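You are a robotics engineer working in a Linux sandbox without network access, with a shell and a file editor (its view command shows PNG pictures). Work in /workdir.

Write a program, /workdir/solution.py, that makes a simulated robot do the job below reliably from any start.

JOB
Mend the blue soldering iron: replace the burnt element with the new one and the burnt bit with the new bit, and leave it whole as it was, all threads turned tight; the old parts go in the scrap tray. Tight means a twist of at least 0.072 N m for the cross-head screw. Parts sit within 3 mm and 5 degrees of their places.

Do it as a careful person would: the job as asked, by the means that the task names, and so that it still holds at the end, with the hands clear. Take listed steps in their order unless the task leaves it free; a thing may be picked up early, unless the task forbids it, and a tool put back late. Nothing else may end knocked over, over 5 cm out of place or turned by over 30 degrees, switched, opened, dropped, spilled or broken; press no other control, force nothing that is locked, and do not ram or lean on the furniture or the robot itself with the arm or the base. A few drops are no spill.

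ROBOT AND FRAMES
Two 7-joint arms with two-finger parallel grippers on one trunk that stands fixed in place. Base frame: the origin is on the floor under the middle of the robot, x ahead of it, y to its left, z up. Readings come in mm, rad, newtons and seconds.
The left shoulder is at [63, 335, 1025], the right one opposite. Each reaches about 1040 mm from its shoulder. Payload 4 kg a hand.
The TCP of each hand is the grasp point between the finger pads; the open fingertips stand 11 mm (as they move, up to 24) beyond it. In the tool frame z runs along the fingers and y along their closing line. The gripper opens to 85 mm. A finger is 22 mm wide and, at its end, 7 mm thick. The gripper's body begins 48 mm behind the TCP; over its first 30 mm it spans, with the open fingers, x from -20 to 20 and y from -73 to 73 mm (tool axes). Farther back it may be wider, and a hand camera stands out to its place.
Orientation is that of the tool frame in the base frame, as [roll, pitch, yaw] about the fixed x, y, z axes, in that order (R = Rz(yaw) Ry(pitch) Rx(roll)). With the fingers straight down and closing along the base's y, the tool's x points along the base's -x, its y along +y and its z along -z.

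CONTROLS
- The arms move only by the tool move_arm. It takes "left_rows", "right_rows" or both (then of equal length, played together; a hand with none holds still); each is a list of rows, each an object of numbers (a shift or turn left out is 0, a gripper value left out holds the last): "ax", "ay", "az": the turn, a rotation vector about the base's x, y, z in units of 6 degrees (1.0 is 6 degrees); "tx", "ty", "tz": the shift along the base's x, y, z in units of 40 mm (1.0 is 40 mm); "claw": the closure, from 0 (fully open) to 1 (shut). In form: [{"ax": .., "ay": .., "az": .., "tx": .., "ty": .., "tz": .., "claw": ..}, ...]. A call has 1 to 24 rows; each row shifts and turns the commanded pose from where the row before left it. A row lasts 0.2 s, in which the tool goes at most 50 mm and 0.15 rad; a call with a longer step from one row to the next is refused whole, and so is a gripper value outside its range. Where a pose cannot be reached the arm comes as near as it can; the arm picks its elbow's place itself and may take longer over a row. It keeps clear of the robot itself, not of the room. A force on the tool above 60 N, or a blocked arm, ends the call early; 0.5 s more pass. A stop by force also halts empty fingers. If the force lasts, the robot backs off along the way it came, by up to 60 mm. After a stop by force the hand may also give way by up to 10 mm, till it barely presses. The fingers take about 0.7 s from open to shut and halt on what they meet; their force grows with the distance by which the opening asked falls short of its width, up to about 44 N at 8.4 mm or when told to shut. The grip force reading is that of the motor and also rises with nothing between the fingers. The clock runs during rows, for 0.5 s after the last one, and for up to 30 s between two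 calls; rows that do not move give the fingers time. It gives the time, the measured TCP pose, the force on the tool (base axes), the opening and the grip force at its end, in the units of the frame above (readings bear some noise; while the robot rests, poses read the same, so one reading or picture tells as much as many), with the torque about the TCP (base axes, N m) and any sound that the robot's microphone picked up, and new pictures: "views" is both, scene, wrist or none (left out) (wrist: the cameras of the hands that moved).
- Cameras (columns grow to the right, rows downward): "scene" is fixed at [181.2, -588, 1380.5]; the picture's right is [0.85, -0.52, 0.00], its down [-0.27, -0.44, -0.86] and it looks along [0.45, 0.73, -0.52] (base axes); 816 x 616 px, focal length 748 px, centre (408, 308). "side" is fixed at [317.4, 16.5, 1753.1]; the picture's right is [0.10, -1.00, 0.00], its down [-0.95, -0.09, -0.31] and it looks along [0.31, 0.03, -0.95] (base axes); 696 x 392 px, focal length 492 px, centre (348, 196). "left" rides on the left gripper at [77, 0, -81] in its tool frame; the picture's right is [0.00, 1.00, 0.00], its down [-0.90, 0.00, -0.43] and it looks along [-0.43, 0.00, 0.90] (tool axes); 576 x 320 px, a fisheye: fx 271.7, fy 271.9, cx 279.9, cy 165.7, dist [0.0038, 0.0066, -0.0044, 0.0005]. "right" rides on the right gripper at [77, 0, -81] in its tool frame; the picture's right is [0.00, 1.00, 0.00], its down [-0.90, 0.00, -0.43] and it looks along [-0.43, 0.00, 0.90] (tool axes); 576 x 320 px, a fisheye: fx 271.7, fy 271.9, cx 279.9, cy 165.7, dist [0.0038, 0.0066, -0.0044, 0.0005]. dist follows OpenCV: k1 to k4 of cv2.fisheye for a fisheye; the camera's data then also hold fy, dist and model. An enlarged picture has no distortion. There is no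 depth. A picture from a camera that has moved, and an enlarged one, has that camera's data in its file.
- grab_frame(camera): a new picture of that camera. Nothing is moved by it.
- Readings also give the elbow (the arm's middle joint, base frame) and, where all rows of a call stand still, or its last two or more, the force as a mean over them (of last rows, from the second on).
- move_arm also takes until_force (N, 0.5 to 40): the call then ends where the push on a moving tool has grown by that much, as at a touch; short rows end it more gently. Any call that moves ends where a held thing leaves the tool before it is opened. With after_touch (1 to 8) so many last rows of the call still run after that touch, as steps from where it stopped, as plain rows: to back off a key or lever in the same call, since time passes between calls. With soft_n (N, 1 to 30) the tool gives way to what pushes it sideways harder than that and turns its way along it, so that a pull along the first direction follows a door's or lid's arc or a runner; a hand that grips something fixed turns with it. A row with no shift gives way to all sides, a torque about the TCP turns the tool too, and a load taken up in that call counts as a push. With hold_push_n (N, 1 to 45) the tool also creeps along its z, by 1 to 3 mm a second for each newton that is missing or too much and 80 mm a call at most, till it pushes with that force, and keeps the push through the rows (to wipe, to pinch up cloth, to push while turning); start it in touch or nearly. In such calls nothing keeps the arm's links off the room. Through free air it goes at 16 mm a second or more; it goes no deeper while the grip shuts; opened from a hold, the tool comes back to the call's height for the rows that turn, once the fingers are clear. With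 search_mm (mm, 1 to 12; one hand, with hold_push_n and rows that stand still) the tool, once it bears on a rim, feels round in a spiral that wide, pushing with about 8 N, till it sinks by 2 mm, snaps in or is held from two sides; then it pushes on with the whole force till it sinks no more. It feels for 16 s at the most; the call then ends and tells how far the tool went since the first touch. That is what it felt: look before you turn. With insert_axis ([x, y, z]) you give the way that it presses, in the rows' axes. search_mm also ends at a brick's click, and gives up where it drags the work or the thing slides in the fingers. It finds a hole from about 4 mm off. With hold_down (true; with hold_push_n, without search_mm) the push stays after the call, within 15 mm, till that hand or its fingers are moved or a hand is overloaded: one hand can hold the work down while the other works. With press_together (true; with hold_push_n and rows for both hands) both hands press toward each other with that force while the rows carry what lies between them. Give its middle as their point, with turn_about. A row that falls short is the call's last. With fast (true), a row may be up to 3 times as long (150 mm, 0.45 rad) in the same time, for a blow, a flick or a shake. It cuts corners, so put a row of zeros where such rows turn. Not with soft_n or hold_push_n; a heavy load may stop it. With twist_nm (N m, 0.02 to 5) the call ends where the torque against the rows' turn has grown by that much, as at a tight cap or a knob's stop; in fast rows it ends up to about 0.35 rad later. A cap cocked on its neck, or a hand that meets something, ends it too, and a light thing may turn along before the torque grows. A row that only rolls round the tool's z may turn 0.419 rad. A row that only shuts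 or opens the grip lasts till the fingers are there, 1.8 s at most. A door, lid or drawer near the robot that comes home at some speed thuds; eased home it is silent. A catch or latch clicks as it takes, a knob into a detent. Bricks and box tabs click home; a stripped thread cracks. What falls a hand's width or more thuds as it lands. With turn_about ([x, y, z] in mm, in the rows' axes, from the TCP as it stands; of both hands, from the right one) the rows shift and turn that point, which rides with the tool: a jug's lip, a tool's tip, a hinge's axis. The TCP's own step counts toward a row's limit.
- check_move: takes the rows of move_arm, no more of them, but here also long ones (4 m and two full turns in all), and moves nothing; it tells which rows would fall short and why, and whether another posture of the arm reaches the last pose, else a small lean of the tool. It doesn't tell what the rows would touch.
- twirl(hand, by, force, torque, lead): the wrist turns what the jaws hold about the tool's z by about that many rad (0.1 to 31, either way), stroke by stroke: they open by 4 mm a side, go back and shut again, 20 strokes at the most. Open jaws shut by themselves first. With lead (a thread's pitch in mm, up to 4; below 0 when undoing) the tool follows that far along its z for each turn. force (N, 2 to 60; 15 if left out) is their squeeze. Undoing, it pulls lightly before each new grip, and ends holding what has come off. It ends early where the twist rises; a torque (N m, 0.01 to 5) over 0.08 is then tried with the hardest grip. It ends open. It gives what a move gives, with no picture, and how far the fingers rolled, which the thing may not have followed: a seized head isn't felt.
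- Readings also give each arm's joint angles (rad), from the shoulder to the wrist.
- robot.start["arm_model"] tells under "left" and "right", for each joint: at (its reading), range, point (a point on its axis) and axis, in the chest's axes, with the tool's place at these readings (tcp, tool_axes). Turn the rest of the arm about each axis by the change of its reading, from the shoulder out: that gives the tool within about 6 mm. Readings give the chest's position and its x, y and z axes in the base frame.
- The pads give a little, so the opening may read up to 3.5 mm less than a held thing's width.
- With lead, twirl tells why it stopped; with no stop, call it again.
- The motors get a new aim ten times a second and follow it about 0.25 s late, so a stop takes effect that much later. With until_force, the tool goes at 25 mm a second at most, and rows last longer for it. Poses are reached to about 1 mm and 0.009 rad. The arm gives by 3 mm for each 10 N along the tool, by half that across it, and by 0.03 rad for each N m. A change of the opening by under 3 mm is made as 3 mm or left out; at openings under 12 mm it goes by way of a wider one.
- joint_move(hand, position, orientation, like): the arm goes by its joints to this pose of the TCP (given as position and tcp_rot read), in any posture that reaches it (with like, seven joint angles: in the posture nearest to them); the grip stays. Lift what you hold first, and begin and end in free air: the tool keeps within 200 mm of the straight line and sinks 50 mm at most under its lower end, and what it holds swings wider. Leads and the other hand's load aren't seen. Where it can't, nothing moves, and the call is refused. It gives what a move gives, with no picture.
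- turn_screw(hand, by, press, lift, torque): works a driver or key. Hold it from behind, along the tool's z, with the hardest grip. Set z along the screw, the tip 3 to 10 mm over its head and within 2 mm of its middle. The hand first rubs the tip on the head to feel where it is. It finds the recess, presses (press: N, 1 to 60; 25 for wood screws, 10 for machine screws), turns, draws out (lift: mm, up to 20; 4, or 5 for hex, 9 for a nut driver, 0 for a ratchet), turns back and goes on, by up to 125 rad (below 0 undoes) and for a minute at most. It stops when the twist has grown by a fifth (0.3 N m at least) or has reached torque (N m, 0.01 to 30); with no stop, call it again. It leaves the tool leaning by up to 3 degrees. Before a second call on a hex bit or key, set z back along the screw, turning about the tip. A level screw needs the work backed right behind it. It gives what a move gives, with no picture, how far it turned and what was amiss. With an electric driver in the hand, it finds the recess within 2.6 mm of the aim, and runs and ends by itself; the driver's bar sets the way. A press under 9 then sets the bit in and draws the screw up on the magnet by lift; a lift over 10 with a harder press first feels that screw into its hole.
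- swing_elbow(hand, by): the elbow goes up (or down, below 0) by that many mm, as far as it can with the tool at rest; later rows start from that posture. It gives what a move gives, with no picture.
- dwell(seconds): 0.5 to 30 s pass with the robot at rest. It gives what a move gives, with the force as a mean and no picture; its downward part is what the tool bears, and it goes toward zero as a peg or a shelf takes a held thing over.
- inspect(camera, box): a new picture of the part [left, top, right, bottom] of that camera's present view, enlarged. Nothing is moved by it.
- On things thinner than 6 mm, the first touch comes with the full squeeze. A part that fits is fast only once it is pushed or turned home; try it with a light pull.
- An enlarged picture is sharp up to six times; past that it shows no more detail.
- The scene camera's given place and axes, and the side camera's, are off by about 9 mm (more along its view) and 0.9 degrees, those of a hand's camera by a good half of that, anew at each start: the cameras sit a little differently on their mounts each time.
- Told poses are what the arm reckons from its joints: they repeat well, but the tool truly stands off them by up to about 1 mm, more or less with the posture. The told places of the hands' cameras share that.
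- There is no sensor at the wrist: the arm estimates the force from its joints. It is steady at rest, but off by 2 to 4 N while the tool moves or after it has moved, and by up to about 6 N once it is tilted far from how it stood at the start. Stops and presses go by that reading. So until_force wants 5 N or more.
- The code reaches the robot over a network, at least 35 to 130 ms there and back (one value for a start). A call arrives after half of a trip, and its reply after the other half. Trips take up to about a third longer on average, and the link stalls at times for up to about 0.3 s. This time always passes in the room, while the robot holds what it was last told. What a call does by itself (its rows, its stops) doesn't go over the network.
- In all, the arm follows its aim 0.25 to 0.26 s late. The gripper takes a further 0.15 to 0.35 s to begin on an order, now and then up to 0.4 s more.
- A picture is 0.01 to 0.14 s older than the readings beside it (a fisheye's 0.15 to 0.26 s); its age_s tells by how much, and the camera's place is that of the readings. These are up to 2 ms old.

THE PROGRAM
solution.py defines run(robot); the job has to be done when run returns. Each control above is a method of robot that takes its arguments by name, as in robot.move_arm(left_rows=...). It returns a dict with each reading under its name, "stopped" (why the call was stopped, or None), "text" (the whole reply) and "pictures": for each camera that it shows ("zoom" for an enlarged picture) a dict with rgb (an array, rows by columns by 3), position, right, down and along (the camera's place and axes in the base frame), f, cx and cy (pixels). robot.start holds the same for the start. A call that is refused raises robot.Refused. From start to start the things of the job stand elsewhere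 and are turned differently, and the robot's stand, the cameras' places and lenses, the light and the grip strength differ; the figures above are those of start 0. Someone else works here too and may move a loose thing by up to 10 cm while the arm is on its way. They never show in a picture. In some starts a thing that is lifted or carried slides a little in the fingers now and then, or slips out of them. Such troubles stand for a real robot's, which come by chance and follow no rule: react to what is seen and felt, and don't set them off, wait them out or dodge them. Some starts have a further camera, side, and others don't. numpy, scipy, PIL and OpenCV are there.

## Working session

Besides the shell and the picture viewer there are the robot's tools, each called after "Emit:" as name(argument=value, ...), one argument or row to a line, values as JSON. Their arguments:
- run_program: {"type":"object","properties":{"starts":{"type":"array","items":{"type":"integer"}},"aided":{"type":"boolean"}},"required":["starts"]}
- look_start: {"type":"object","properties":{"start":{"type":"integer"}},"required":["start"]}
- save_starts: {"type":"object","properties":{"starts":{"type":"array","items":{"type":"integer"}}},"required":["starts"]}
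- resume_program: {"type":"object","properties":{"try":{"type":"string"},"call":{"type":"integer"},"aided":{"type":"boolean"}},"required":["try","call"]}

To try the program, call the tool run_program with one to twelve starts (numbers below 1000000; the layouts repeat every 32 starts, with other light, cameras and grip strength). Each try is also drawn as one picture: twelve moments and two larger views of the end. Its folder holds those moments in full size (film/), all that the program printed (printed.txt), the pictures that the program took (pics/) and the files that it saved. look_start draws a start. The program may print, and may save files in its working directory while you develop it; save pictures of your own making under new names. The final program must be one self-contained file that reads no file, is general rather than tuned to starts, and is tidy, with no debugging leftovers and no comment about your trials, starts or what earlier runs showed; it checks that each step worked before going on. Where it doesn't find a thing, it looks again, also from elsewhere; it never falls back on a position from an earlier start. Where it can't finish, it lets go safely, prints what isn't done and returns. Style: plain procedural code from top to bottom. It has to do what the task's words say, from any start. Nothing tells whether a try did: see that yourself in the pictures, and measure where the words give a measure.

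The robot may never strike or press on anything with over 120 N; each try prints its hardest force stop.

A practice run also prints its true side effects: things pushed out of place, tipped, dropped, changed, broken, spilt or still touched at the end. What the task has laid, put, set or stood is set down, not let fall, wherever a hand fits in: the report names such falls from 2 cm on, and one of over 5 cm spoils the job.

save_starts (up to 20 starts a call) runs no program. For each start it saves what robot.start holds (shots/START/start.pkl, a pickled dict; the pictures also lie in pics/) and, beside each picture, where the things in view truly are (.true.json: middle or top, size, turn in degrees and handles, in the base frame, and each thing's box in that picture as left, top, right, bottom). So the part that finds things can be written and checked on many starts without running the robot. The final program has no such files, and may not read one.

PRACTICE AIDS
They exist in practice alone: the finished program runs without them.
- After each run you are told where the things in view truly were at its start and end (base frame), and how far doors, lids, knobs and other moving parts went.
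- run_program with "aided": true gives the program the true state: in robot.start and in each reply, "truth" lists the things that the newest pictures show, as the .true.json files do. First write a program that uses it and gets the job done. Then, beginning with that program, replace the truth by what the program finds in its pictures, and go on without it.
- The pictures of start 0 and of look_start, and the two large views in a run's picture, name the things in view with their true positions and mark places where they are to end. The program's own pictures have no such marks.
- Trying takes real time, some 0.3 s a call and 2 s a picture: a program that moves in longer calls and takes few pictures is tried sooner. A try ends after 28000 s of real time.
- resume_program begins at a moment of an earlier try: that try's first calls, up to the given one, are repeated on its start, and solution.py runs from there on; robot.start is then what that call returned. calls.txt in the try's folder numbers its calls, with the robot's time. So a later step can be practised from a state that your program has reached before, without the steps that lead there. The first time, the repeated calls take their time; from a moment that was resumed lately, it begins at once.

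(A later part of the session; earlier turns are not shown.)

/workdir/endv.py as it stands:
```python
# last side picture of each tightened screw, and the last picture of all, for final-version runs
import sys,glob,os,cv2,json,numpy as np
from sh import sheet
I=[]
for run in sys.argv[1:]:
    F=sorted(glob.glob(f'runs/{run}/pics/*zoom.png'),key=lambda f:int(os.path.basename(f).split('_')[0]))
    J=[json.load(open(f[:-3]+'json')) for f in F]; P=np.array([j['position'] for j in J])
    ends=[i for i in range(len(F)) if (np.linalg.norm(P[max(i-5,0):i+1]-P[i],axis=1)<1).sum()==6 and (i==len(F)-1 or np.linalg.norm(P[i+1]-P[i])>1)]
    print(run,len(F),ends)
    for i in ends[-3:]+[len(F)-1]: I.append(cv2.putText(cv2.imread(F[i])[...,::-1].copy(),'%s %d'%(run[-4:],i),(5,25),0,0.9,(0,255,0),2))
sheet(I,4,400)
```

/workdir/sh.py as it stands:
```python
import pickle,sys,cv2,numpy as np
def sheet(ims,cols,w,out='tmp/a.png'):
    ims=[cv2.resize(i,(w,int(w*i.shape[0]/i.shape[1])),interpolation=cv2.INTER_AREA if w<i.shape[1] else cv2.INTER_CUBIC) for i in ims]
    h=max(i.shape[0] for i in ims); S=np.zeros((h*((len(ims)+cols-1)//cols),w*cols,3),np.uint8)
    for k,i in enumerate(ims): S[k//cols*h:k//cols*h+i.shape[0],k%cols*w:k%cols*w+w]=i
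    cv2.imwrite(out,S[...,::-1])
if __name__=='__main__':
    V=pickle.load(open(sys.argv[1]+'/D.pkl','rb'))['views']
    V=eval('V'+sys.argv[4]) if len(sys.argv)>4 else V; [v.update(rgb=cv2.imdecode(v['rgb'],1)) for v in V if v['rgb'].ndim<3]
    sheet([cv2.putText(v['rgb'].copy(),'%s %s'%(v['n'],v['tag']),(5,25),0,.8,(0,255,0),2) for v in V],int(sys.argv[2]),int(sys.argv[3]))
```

```bash
cd /workdir; cmp solution.py final_057.py; awk '/=== step 11/,/=== step 12/' runs/053_start1010/log.txt | grep -E ">drive|stroke|spun|STOP" | cut -c1-150 | tail -34; python endv.py 057_start1022 055_start1017
```

```text
  spun tip-head [-1.16 -0.33 -3.41] F [-1.3  0.5  7. ] M [ 0.14 -0.07 -0.09]
 stroke  -> False t 1931.3 TRUE [586.0, 1.0, 883.0] [873.0, 892.0] tilt 0 yaw 135.0
  spun tip-head [-0.57  0.36 -3.54] F [-1.8  0.1  8. ] M [0.04 0.01 0.01]
 stroke  -> False t 1950.5 TRUE [586.0, 1.0, 882.0] [873.0, 892.0] tilt 0 yaw -136.0
   STOP 950 move_arm stopped in row 9 (left hand): the torque grew by the amount asked
  spun tip-head [-0.69 -0.28 -3.08] F [-1.3  0.6  1.2] M [-0.01 -0.26 -0.04]
 stroke  -> True t 1964.5 TRUE [586.0, 1.0, 882.0] [872.0, 891.0] tilt 0 yaw 117.0
   STOP 957 move_arm stopped in row 7 (left hand): the torque grew by the amount asked
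  spun tip-head [-0.24 -0.02 -3.42] F [-0.9  1.   2.1] M [-0.28 -0.11  0.03]
 stroke  -> True t 1974.0 TRUE [586.0, 1.0, 882.0] [872.0, 891.0] tilt 0 yaw 114.0
>drive (third screw,-1) c 961 t 1977.5
  spun tip-head [-0.2  -0.49 -3.01] F [-0.9 -2.3  7.6] M [ 0.22  0.1  -0.06]
 stroke  -> False t 2033.8 TRUE [586.0, 39.0, 886.0] [877.0, 896.0] tilt 0 yaw -147.0
  spun tip-head [-0.48 -0.84 -3.2 ] F [-1.3 -0.7  5.7] M [ 0.18 -0.01 -0.07]
 stroke  -> False t 2052.6 TRUE [586.0, 39.0, 886.0] [876.0, 895.0] tilt 0 yaw -56.0
  spun tip-head [-0.04 -0.13 -3.55] F [-1.2  0.8  8.1] M [-0.13  0.06  0.  ]
 stroke  -> False t 2070.8 TRUE [586.0, 39.0, 885.0] [876.0, 895.0] tilt 0 yaw 32.0
  spun tip-head [-0.48 -0.46 -3.38] F [-1.5  0.   8.3] M [-0.06 -0.11 -0.01]
 stroke  -> False t 2088.8 TRUE [586.0, 39.0, 885.0] [875.0, 894.0] tilt 0 yaw 123.0
  spun tip-head [-0.54 -0.29 -3.61] F [-1.7  0.1  6.7] M [ 0.04 -0.03 -0.09]
 stroke  -> False t 2108.6 TRUE [586.0, 39.0, 884.0] [874.0, 893.0] tilt 0 yaw -147.0
  spun tip-head [-0.17 -0.75 -3.08] F [-1.1 -0.4  7.3] M [-0.06  0.21 -0.05]
 stroke  -> False t 2126.5 TRUE [586.0, 39.0, 883.0] [874.0, 893.0] tilt 0 yaw -58.0
  spun tip-head [-0.5  -0.68 -3.15] F [-1.7 -0.2  8.2] M [ 0.01  0.08 -0.2 ]
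 stroke  -> False t 2143.8 TRUE [586.0, 39.0, 883.0] [873.0, 892.0] tilt 0 yaw 32.0
  spun tip-head [-0.52 -0.48 -3.15] F [-0.3 -0.4  6.3] M [ 0.06  0.03 -0.08]
 stroke  -> False t 2161.9 TRUE [586.0, 39.0, 882.0] [873.0, 892.0] tilt 0 yaw 121.0
   STOP 1054 move_arm stopped in row 11 (left hand): the torque grew by the amount asked
  spun tip-head [ 0.48 -0.44 -2.93] F [-0.1  1.1  2.3] M [-0.34  0.02 -0.11]
 stroke  -> True t 2174.7 TRUE [586.0, 39.0, 882.0] [872.0, 891.0] tilt 0 yaw -15.0
   STOP 1063 move_arm stopped in row 17 (left hand): the torque grew by the amount asked
  spun tip-head [ 0.04  0.1  -2.98] F [ 0.9 -0.2  3.1] M [0.02 0.19 0.16]
 stroke  -> True t 2189.0 TRUE [586.0, 39.0, 882.0] [872.0, 891.0] tilt 0 yaw -35.0
   STOP 1109 move_arm stopped in row 9 (right hand): TOUCH
057_start1022 218 [50, 68, 86, 171, 190, 209]
055_start1017 193 [50, 70, 88, 146, 165, 184]
```

```bash
cd /workdir && cmp solution.py final_057.py && echo same && wc solution.py && ls -t | head -20
```

```text
same
 1866 12170 92096 solution.py
runs
src_057
final_057.py
solution.py
t_d5.py
tmp
t_d6.py
t_d4.py
t_d3.py
t_d2.py
t_d1.py
endv.py
src_054
final_054.py
src
src_053
src_051
src_052
src_050
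src_036
```

View /workdir/tmp/a.png

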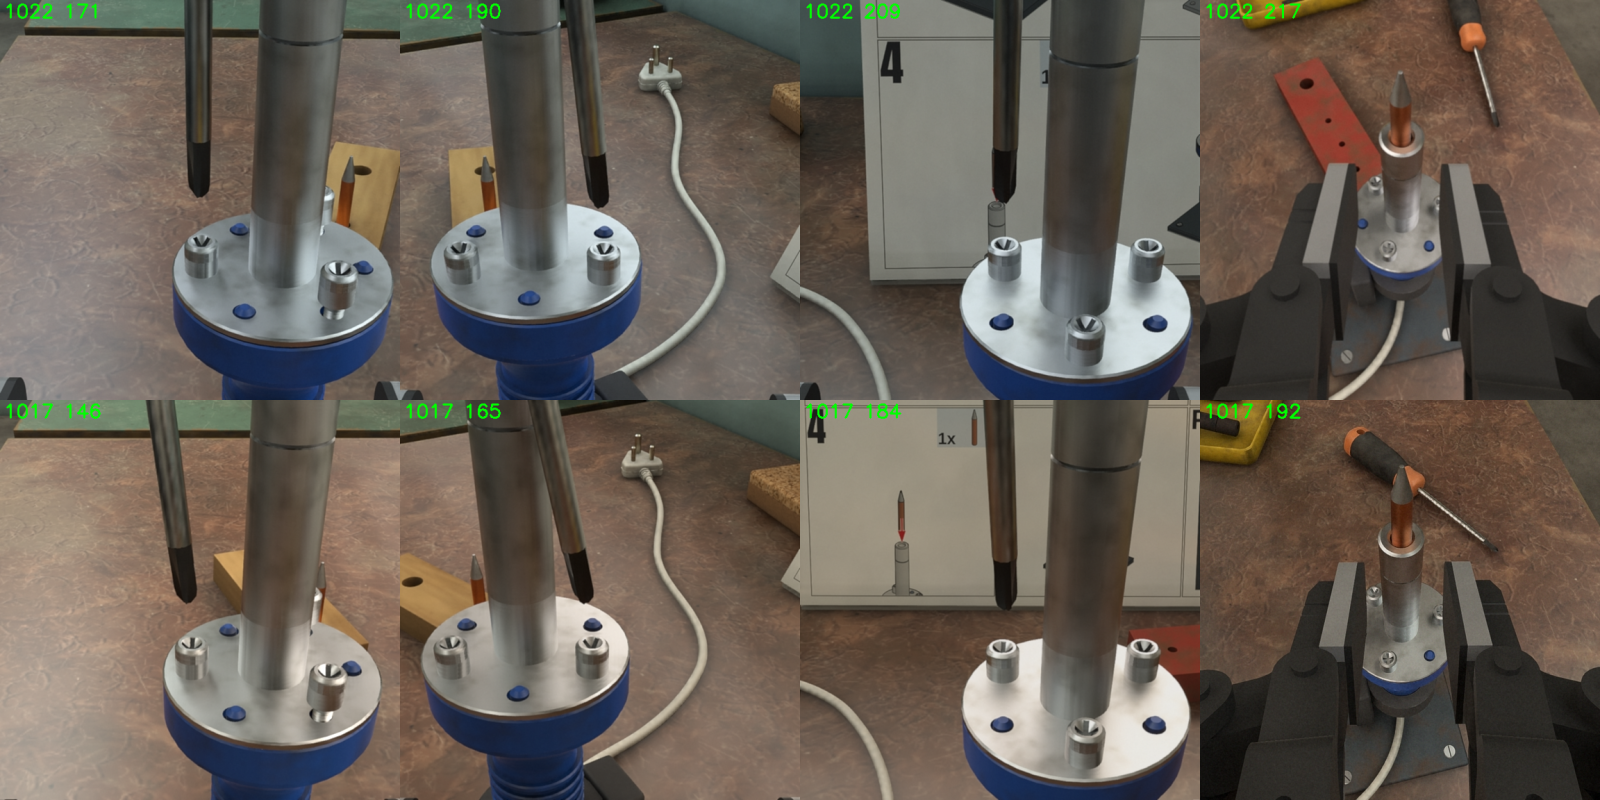

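```bash
cd /workdir && ls -ld --time-style=full-iso runs/05[4-9]* final_057.py final_054.py | awk '{print $6,$7,$9}'; for r in runs/057*; do echo "== $r"; tail -n 6 $r/printed.txt; done; grep -nE "open\(|pickle|truth|imwrite|\.save\(|start [0-9]|TODO|debug" solution.py; python -m pyflakes solution.py 2>&1 | head
```

```text
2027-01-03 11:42:29.282526951 final_054.py
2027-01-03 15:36:46.677428905 final_057.py
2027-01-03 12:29:27.392871882 runs/054_start1013
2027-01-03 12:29:40.652872367 runs/054_start1014
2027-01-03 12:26:31.260865445 runs/054_start1015
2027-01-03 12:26:34.632865568 runs/054_start1016
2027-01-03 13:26:40.584997363 runs/055_start1017
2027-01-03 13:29:27.849003476 runs/055_start1018
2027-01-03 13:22:54.892989114 runs/055_start1019
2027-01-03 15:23:56.685254526 runs/055_start1020
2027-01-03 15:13:38.481231932 runs/056_start1020
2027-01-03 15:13:55.841232566 runs/056_start28
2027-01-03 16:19:53.713377223 runs/057_start1021
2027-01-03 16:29:17.237397819 runs/057_start1022
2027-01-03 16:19:16.917375878 runs/057_start1023
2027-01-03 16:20:33.269378669 runs/057_start1024
== runs/057_start1021
The iron is mended.
== runs/057_start1022
Trouble in taking out the first screw: the first screw does not come off
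The iron is mended.
== runs/057_start1023
The iron is mended.
== runs/057_start1024
The iron is mended.
1356:def set_in_the_open(hand, spot, tilt):
1378:def lay_in_the_open(name):
1396:            set_in_the_open(hand, spot, tilt)
1406:            lay_in_the_open(name)
1763:                lay_in_the_open(name)
1820:            set_in_the_open(hand, (0, 0, 20), 0)
python3.13: No module named pyflakes
```

Emit:
run_program(
  starts=[1025,1026,1027,1028],
)

```text
start 1025: the program ran to its end; ended at 2469 s after 1273 calls; force stops 0; side effects: none; picture: runs/058_start1025/film.png
truly, at the start (base frame, mm): new element middle [452.0, 423.0, 760.0], turned 107.0 degrees; new bit middle [620.0, 376.0, 777.0], turned -55.0 degrees; cross-head screw middle [586.0, 101.0, 882.0], turned -90.0 degrees; cross-head screw middle [586.0, 139.0, 882.0], turned -90.0 degrees; cross-head screw middle [553.0, 120.0, 882.0], turned -90.0 degrees; burnt element middle [575.0, 120.0, 918.0], turned -90.0 degrees; burnt bit middle [575.0, 120.0, 977.0], turned -90.0 degrees; iron scrap top [585.0, -230.0, 744.0], turned -90.0 degrees; cross screwdriver middle [470.0, -156.0, 755.0], turned 91.0 degrees; scrap tray middle [585.0, -230.0, 752.0], turned -90.0 degrees; screw block middle [699.0, -34.0, 751.0], turned -110.0 degrees
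truly, at the end (base frame, mm): new element middle [575.0, 120.0, 918.0], turned 150.0 degrees; new bit middle [575.0, 120.0, 977.0], turned -71.0 degrees; cross-head screw middle [586.0, 101.0, 882.0], turned 92.0 degrees; cross-head screw middle [586.0, 139.0, 882.0], turned 59.0 degrees; cross-head screw middle [553.0, 120.0, 882.0], turned 118.0 degrees; burnt element middle [586.0, -216.0, 764.0], turned -131.0 degrees; burnt bit middle [585.0, -255.0, 748.0], turned -89.0 degrees; iron scrap top [585.0, -230.0, 744.0], turned -91.0 degrees; spares block middle [594.0, 413.0, 751.0], turned -55.0 degrees
The iron is mended.

start 1026: the program ran to its end; ended at 2506 s after 1233 calls; force stops 0; side effects: none; picture: runs/058_start1026/film.png
truly, at the start (base frame, mm): new element middle [527.0, 131.0, 789.0], turned 69.0 degrees; new bit middle [604.0, 243.0, 777.0], turned -119.0 degrees; cross-head screw middle [636.0, 39.0, 882.0], turned -90.0 degrees; cross-head screw middle [603.0, 20.0, 882.0], turned -90.0 degrees; burnt element middle [625.0, 20.0, 918.0], turned -90.0 degrees; burnt bit middle [625.0, 20.0, 977.0], turned -90.0 degrees; iron scrap top [693.0, -386.0, 744.0], turned -103.0 degrees; cross screwdriver middle [516.0, -214.0, 755.0], turned 99.0 degrees
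truly, at the end (base frame, mm): new element middle [625.0, 20.0, 918.0], turned 91.0 degrees; new bit middle [625.0, 19.0, 977.0], turned -116.0 degrees; cross-head screw middle [636.0, 1.0, 882.0], turned 88.0 degrees; cross-head screw middle [636.0, 39.0, 882.0], turned 67.0 degrees; cross-head screw middle [603.0, 20.0, 882.0], turned 72.0 degrees; burnt element middle [695.0, -377.0, 764.0], turned -142.0 degrees; burnt bit middle [688.0, -413.0, 748.0], turned 77.0 degrees; iron scrap top [694.0, -386.0, 744.0], turned -103.0 degrees; cross screwdriver middle [515.0, -215.0, 755.0], turned 99.0 degrees
The iron is mended.

start 1027: the program ran to its end; ended at 11825 s after 5894 calls; force stops 0; side effects: none; picture: runs/058_start1027/film.png
truly, at the start (base frame, mm): new element middle [550.0, 232.0, 789.0], turned -80.0 degrees; new bit middle [683.0, 296.0, 777.0], turned -83.0 degrees; cross-head screw middle [686.0, 51.0, 882.0], turned -90.0 degrees; cross-head screw middle [653.0, 70.0, 882.0], turned -90.0 degrees; burnt element middle [675.0, 70.0, 918.0], turned -90.0 degrees; burnt bit middle [675.0, 70.0, 977.0], turned -90.0 degrees; iron scrap top [730.0, -316.0, 744.0], turned -81.0 degrees
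truly, at the end (base frame, mm): new element middle [675.0, 70.0, 918.0], turned 150.0 degrees; new bit middle [683.0, 296.0, 777.0], turned -83.0 degrees; cross-head screw middle [694.0, 72.0, 887.0], turned 93.0 degrees; burnt element middle [790.0, -333.0, 764.0], turned 154.0 degrees; burnt bit middle [748.0, -282.0, 748.0], turned 101.0 degrees; iron scrap top [774.0, -300.0, 744.0], turned -84.0 degrees
Trouble in putting in the second screw: the second screw could not be taken
Trouble in putting in the second screw: the second screw could not be taken
Trouble in putting in the second screw: the second screw could not be taken
Trouble in putting in the second screw: the second screw could not be taken
Trouble in putting in the second screw: the second screw could not be taken
Trouble in putting in the second screw: the second screw could not be taken
Not done: putting in the second screw; putting in the first screw; tightening the screws; fitting the new bit.

start 1028: the program ran to its end; ended at 2602 s after 1244 calls; force stops 0; side effects: none; picture: runs/058_start1028/film.png
truly, at the start (base frame, mm): new element middle [553.0, 349.0, 789.0], turned 135.0 degrees; new bit middle [676.0, 250.0, 777.0], turned -124.0 degrees; cross-head screw middle [686.0, 89.0, 882.0], turned -90.0 degrees; cross-head screw middle [653.0, 70.0, 882.0], turned -90.0 degrees; burnt element middle [675.0, 70.0, 918.0], turned -90.0 degrees; burnt bit middle [675.0, 70.0, 977.0], turned -90.0 degrees; iron scrap top [735.0, -302.0, 744.0], turned -72.0 degrees
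truly, at the end (base frame, mm): new element middle [675.0, 70.0, 918.0], turned 150.0 degrees; new bit middle [675.0, 69.0, 977.0], turned -126.0 degrees; cross-head screw middle [686.0, 51.0, 882.0], turned 71.0 degrees; cross-head screw middle [686.0, 89.0, 882.0], turned 149.0 degrees; cross-head screw middle [653.0, 70.0, 882.0], turned 46.0 degrees; burnt element middle [740.0, -317.0, 764.0], turned 112.0 degrees; burnt bit middle [725.0, -273.0, 748.0], turned 109.0 degrees; iron scrap top [735.0, -303.0, 744.0], turned -72.0 degrees
Trouble in taking out the third screw: the third screw does not come off
The iron is mended.
```

```bash
cd /workdir && ls runs/058_start1027 && ls runs/058_start1027/pics | wc -l && cat cl.py pv.py && wc src/*
```

```text
calls.txt
film
film.png
pics
printed.txt
solution.py
2644
import itertools,sys
L=[l.split() for l in open(f'runs/{sys.argv[1]}/calls.txt')]
s=''
for k,g in itertools.groupby(L,key=lambda l:l[3]):
    g=list(g); n,t,c=int(g[0][0]),float(g[0][1]),len(g)
    if int(sys.argv[2])<=n<=int(sys.argv[3]): s+=('%d'%n if k=='inspect' else '')+'%s%d '%({'joint_move':'J','move_arm':'m','inspect':'P','grab_frame':'G'}.get(k,k),c)
print(s)
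# pv.py cols width RUN from to : the program's own pictures between two calls
import sys,glob,os,json,cv2
from sh import sheet
cols,w,run=int(sys.argv[1]),int(sys.argv[2]),sys.argv[3]
F=sorted(glob.glob(f'/workdir/runs/{run}/pics/*zoom.png'),key=lambda f:int(os.path.basename(f).split('_')[0]))
C=[int(l.split()[0]) for l in open(f'/workdir/runs/{run}/calls.txt') if 'inspect' in l]; print(len(F),len(C))
P=dict(zip(C,F))
a=sys.argv[4:]
ns=[int(x) for x in a[0].split(',')] if ',' in a[0] or len(a)==1 else [n for n in sorted(P) if int(a[0])<=n<=int(a[1])]
ims=[]
for n in ns:
    j=json.load(open(P[n][:-3]+'json')); print(n,j['position'],j['along'],j['f'])
    ims.append(cv2.putText(cv2.imread(P[n])[...,::-1].copy(),str(n),(5,30),0,1,(0,255,0),2))
sheet(ims,cols,w)
   197   1390  11317 src/dev.py
   403   2246  16778 src/p1.py
    70    797   4677 src/p2.py
    40    191   1639 src/p3.py
   344   2636  20351 src/p4.py
    55    353   2947 src/p5.py
   272   1667  12959 src/p6.py
   291   2030  15248 src/p7.py
   250   1590  11956 src/p8.py
   141    660   5541 src/p9.py
  2063  13560 103413 total
```

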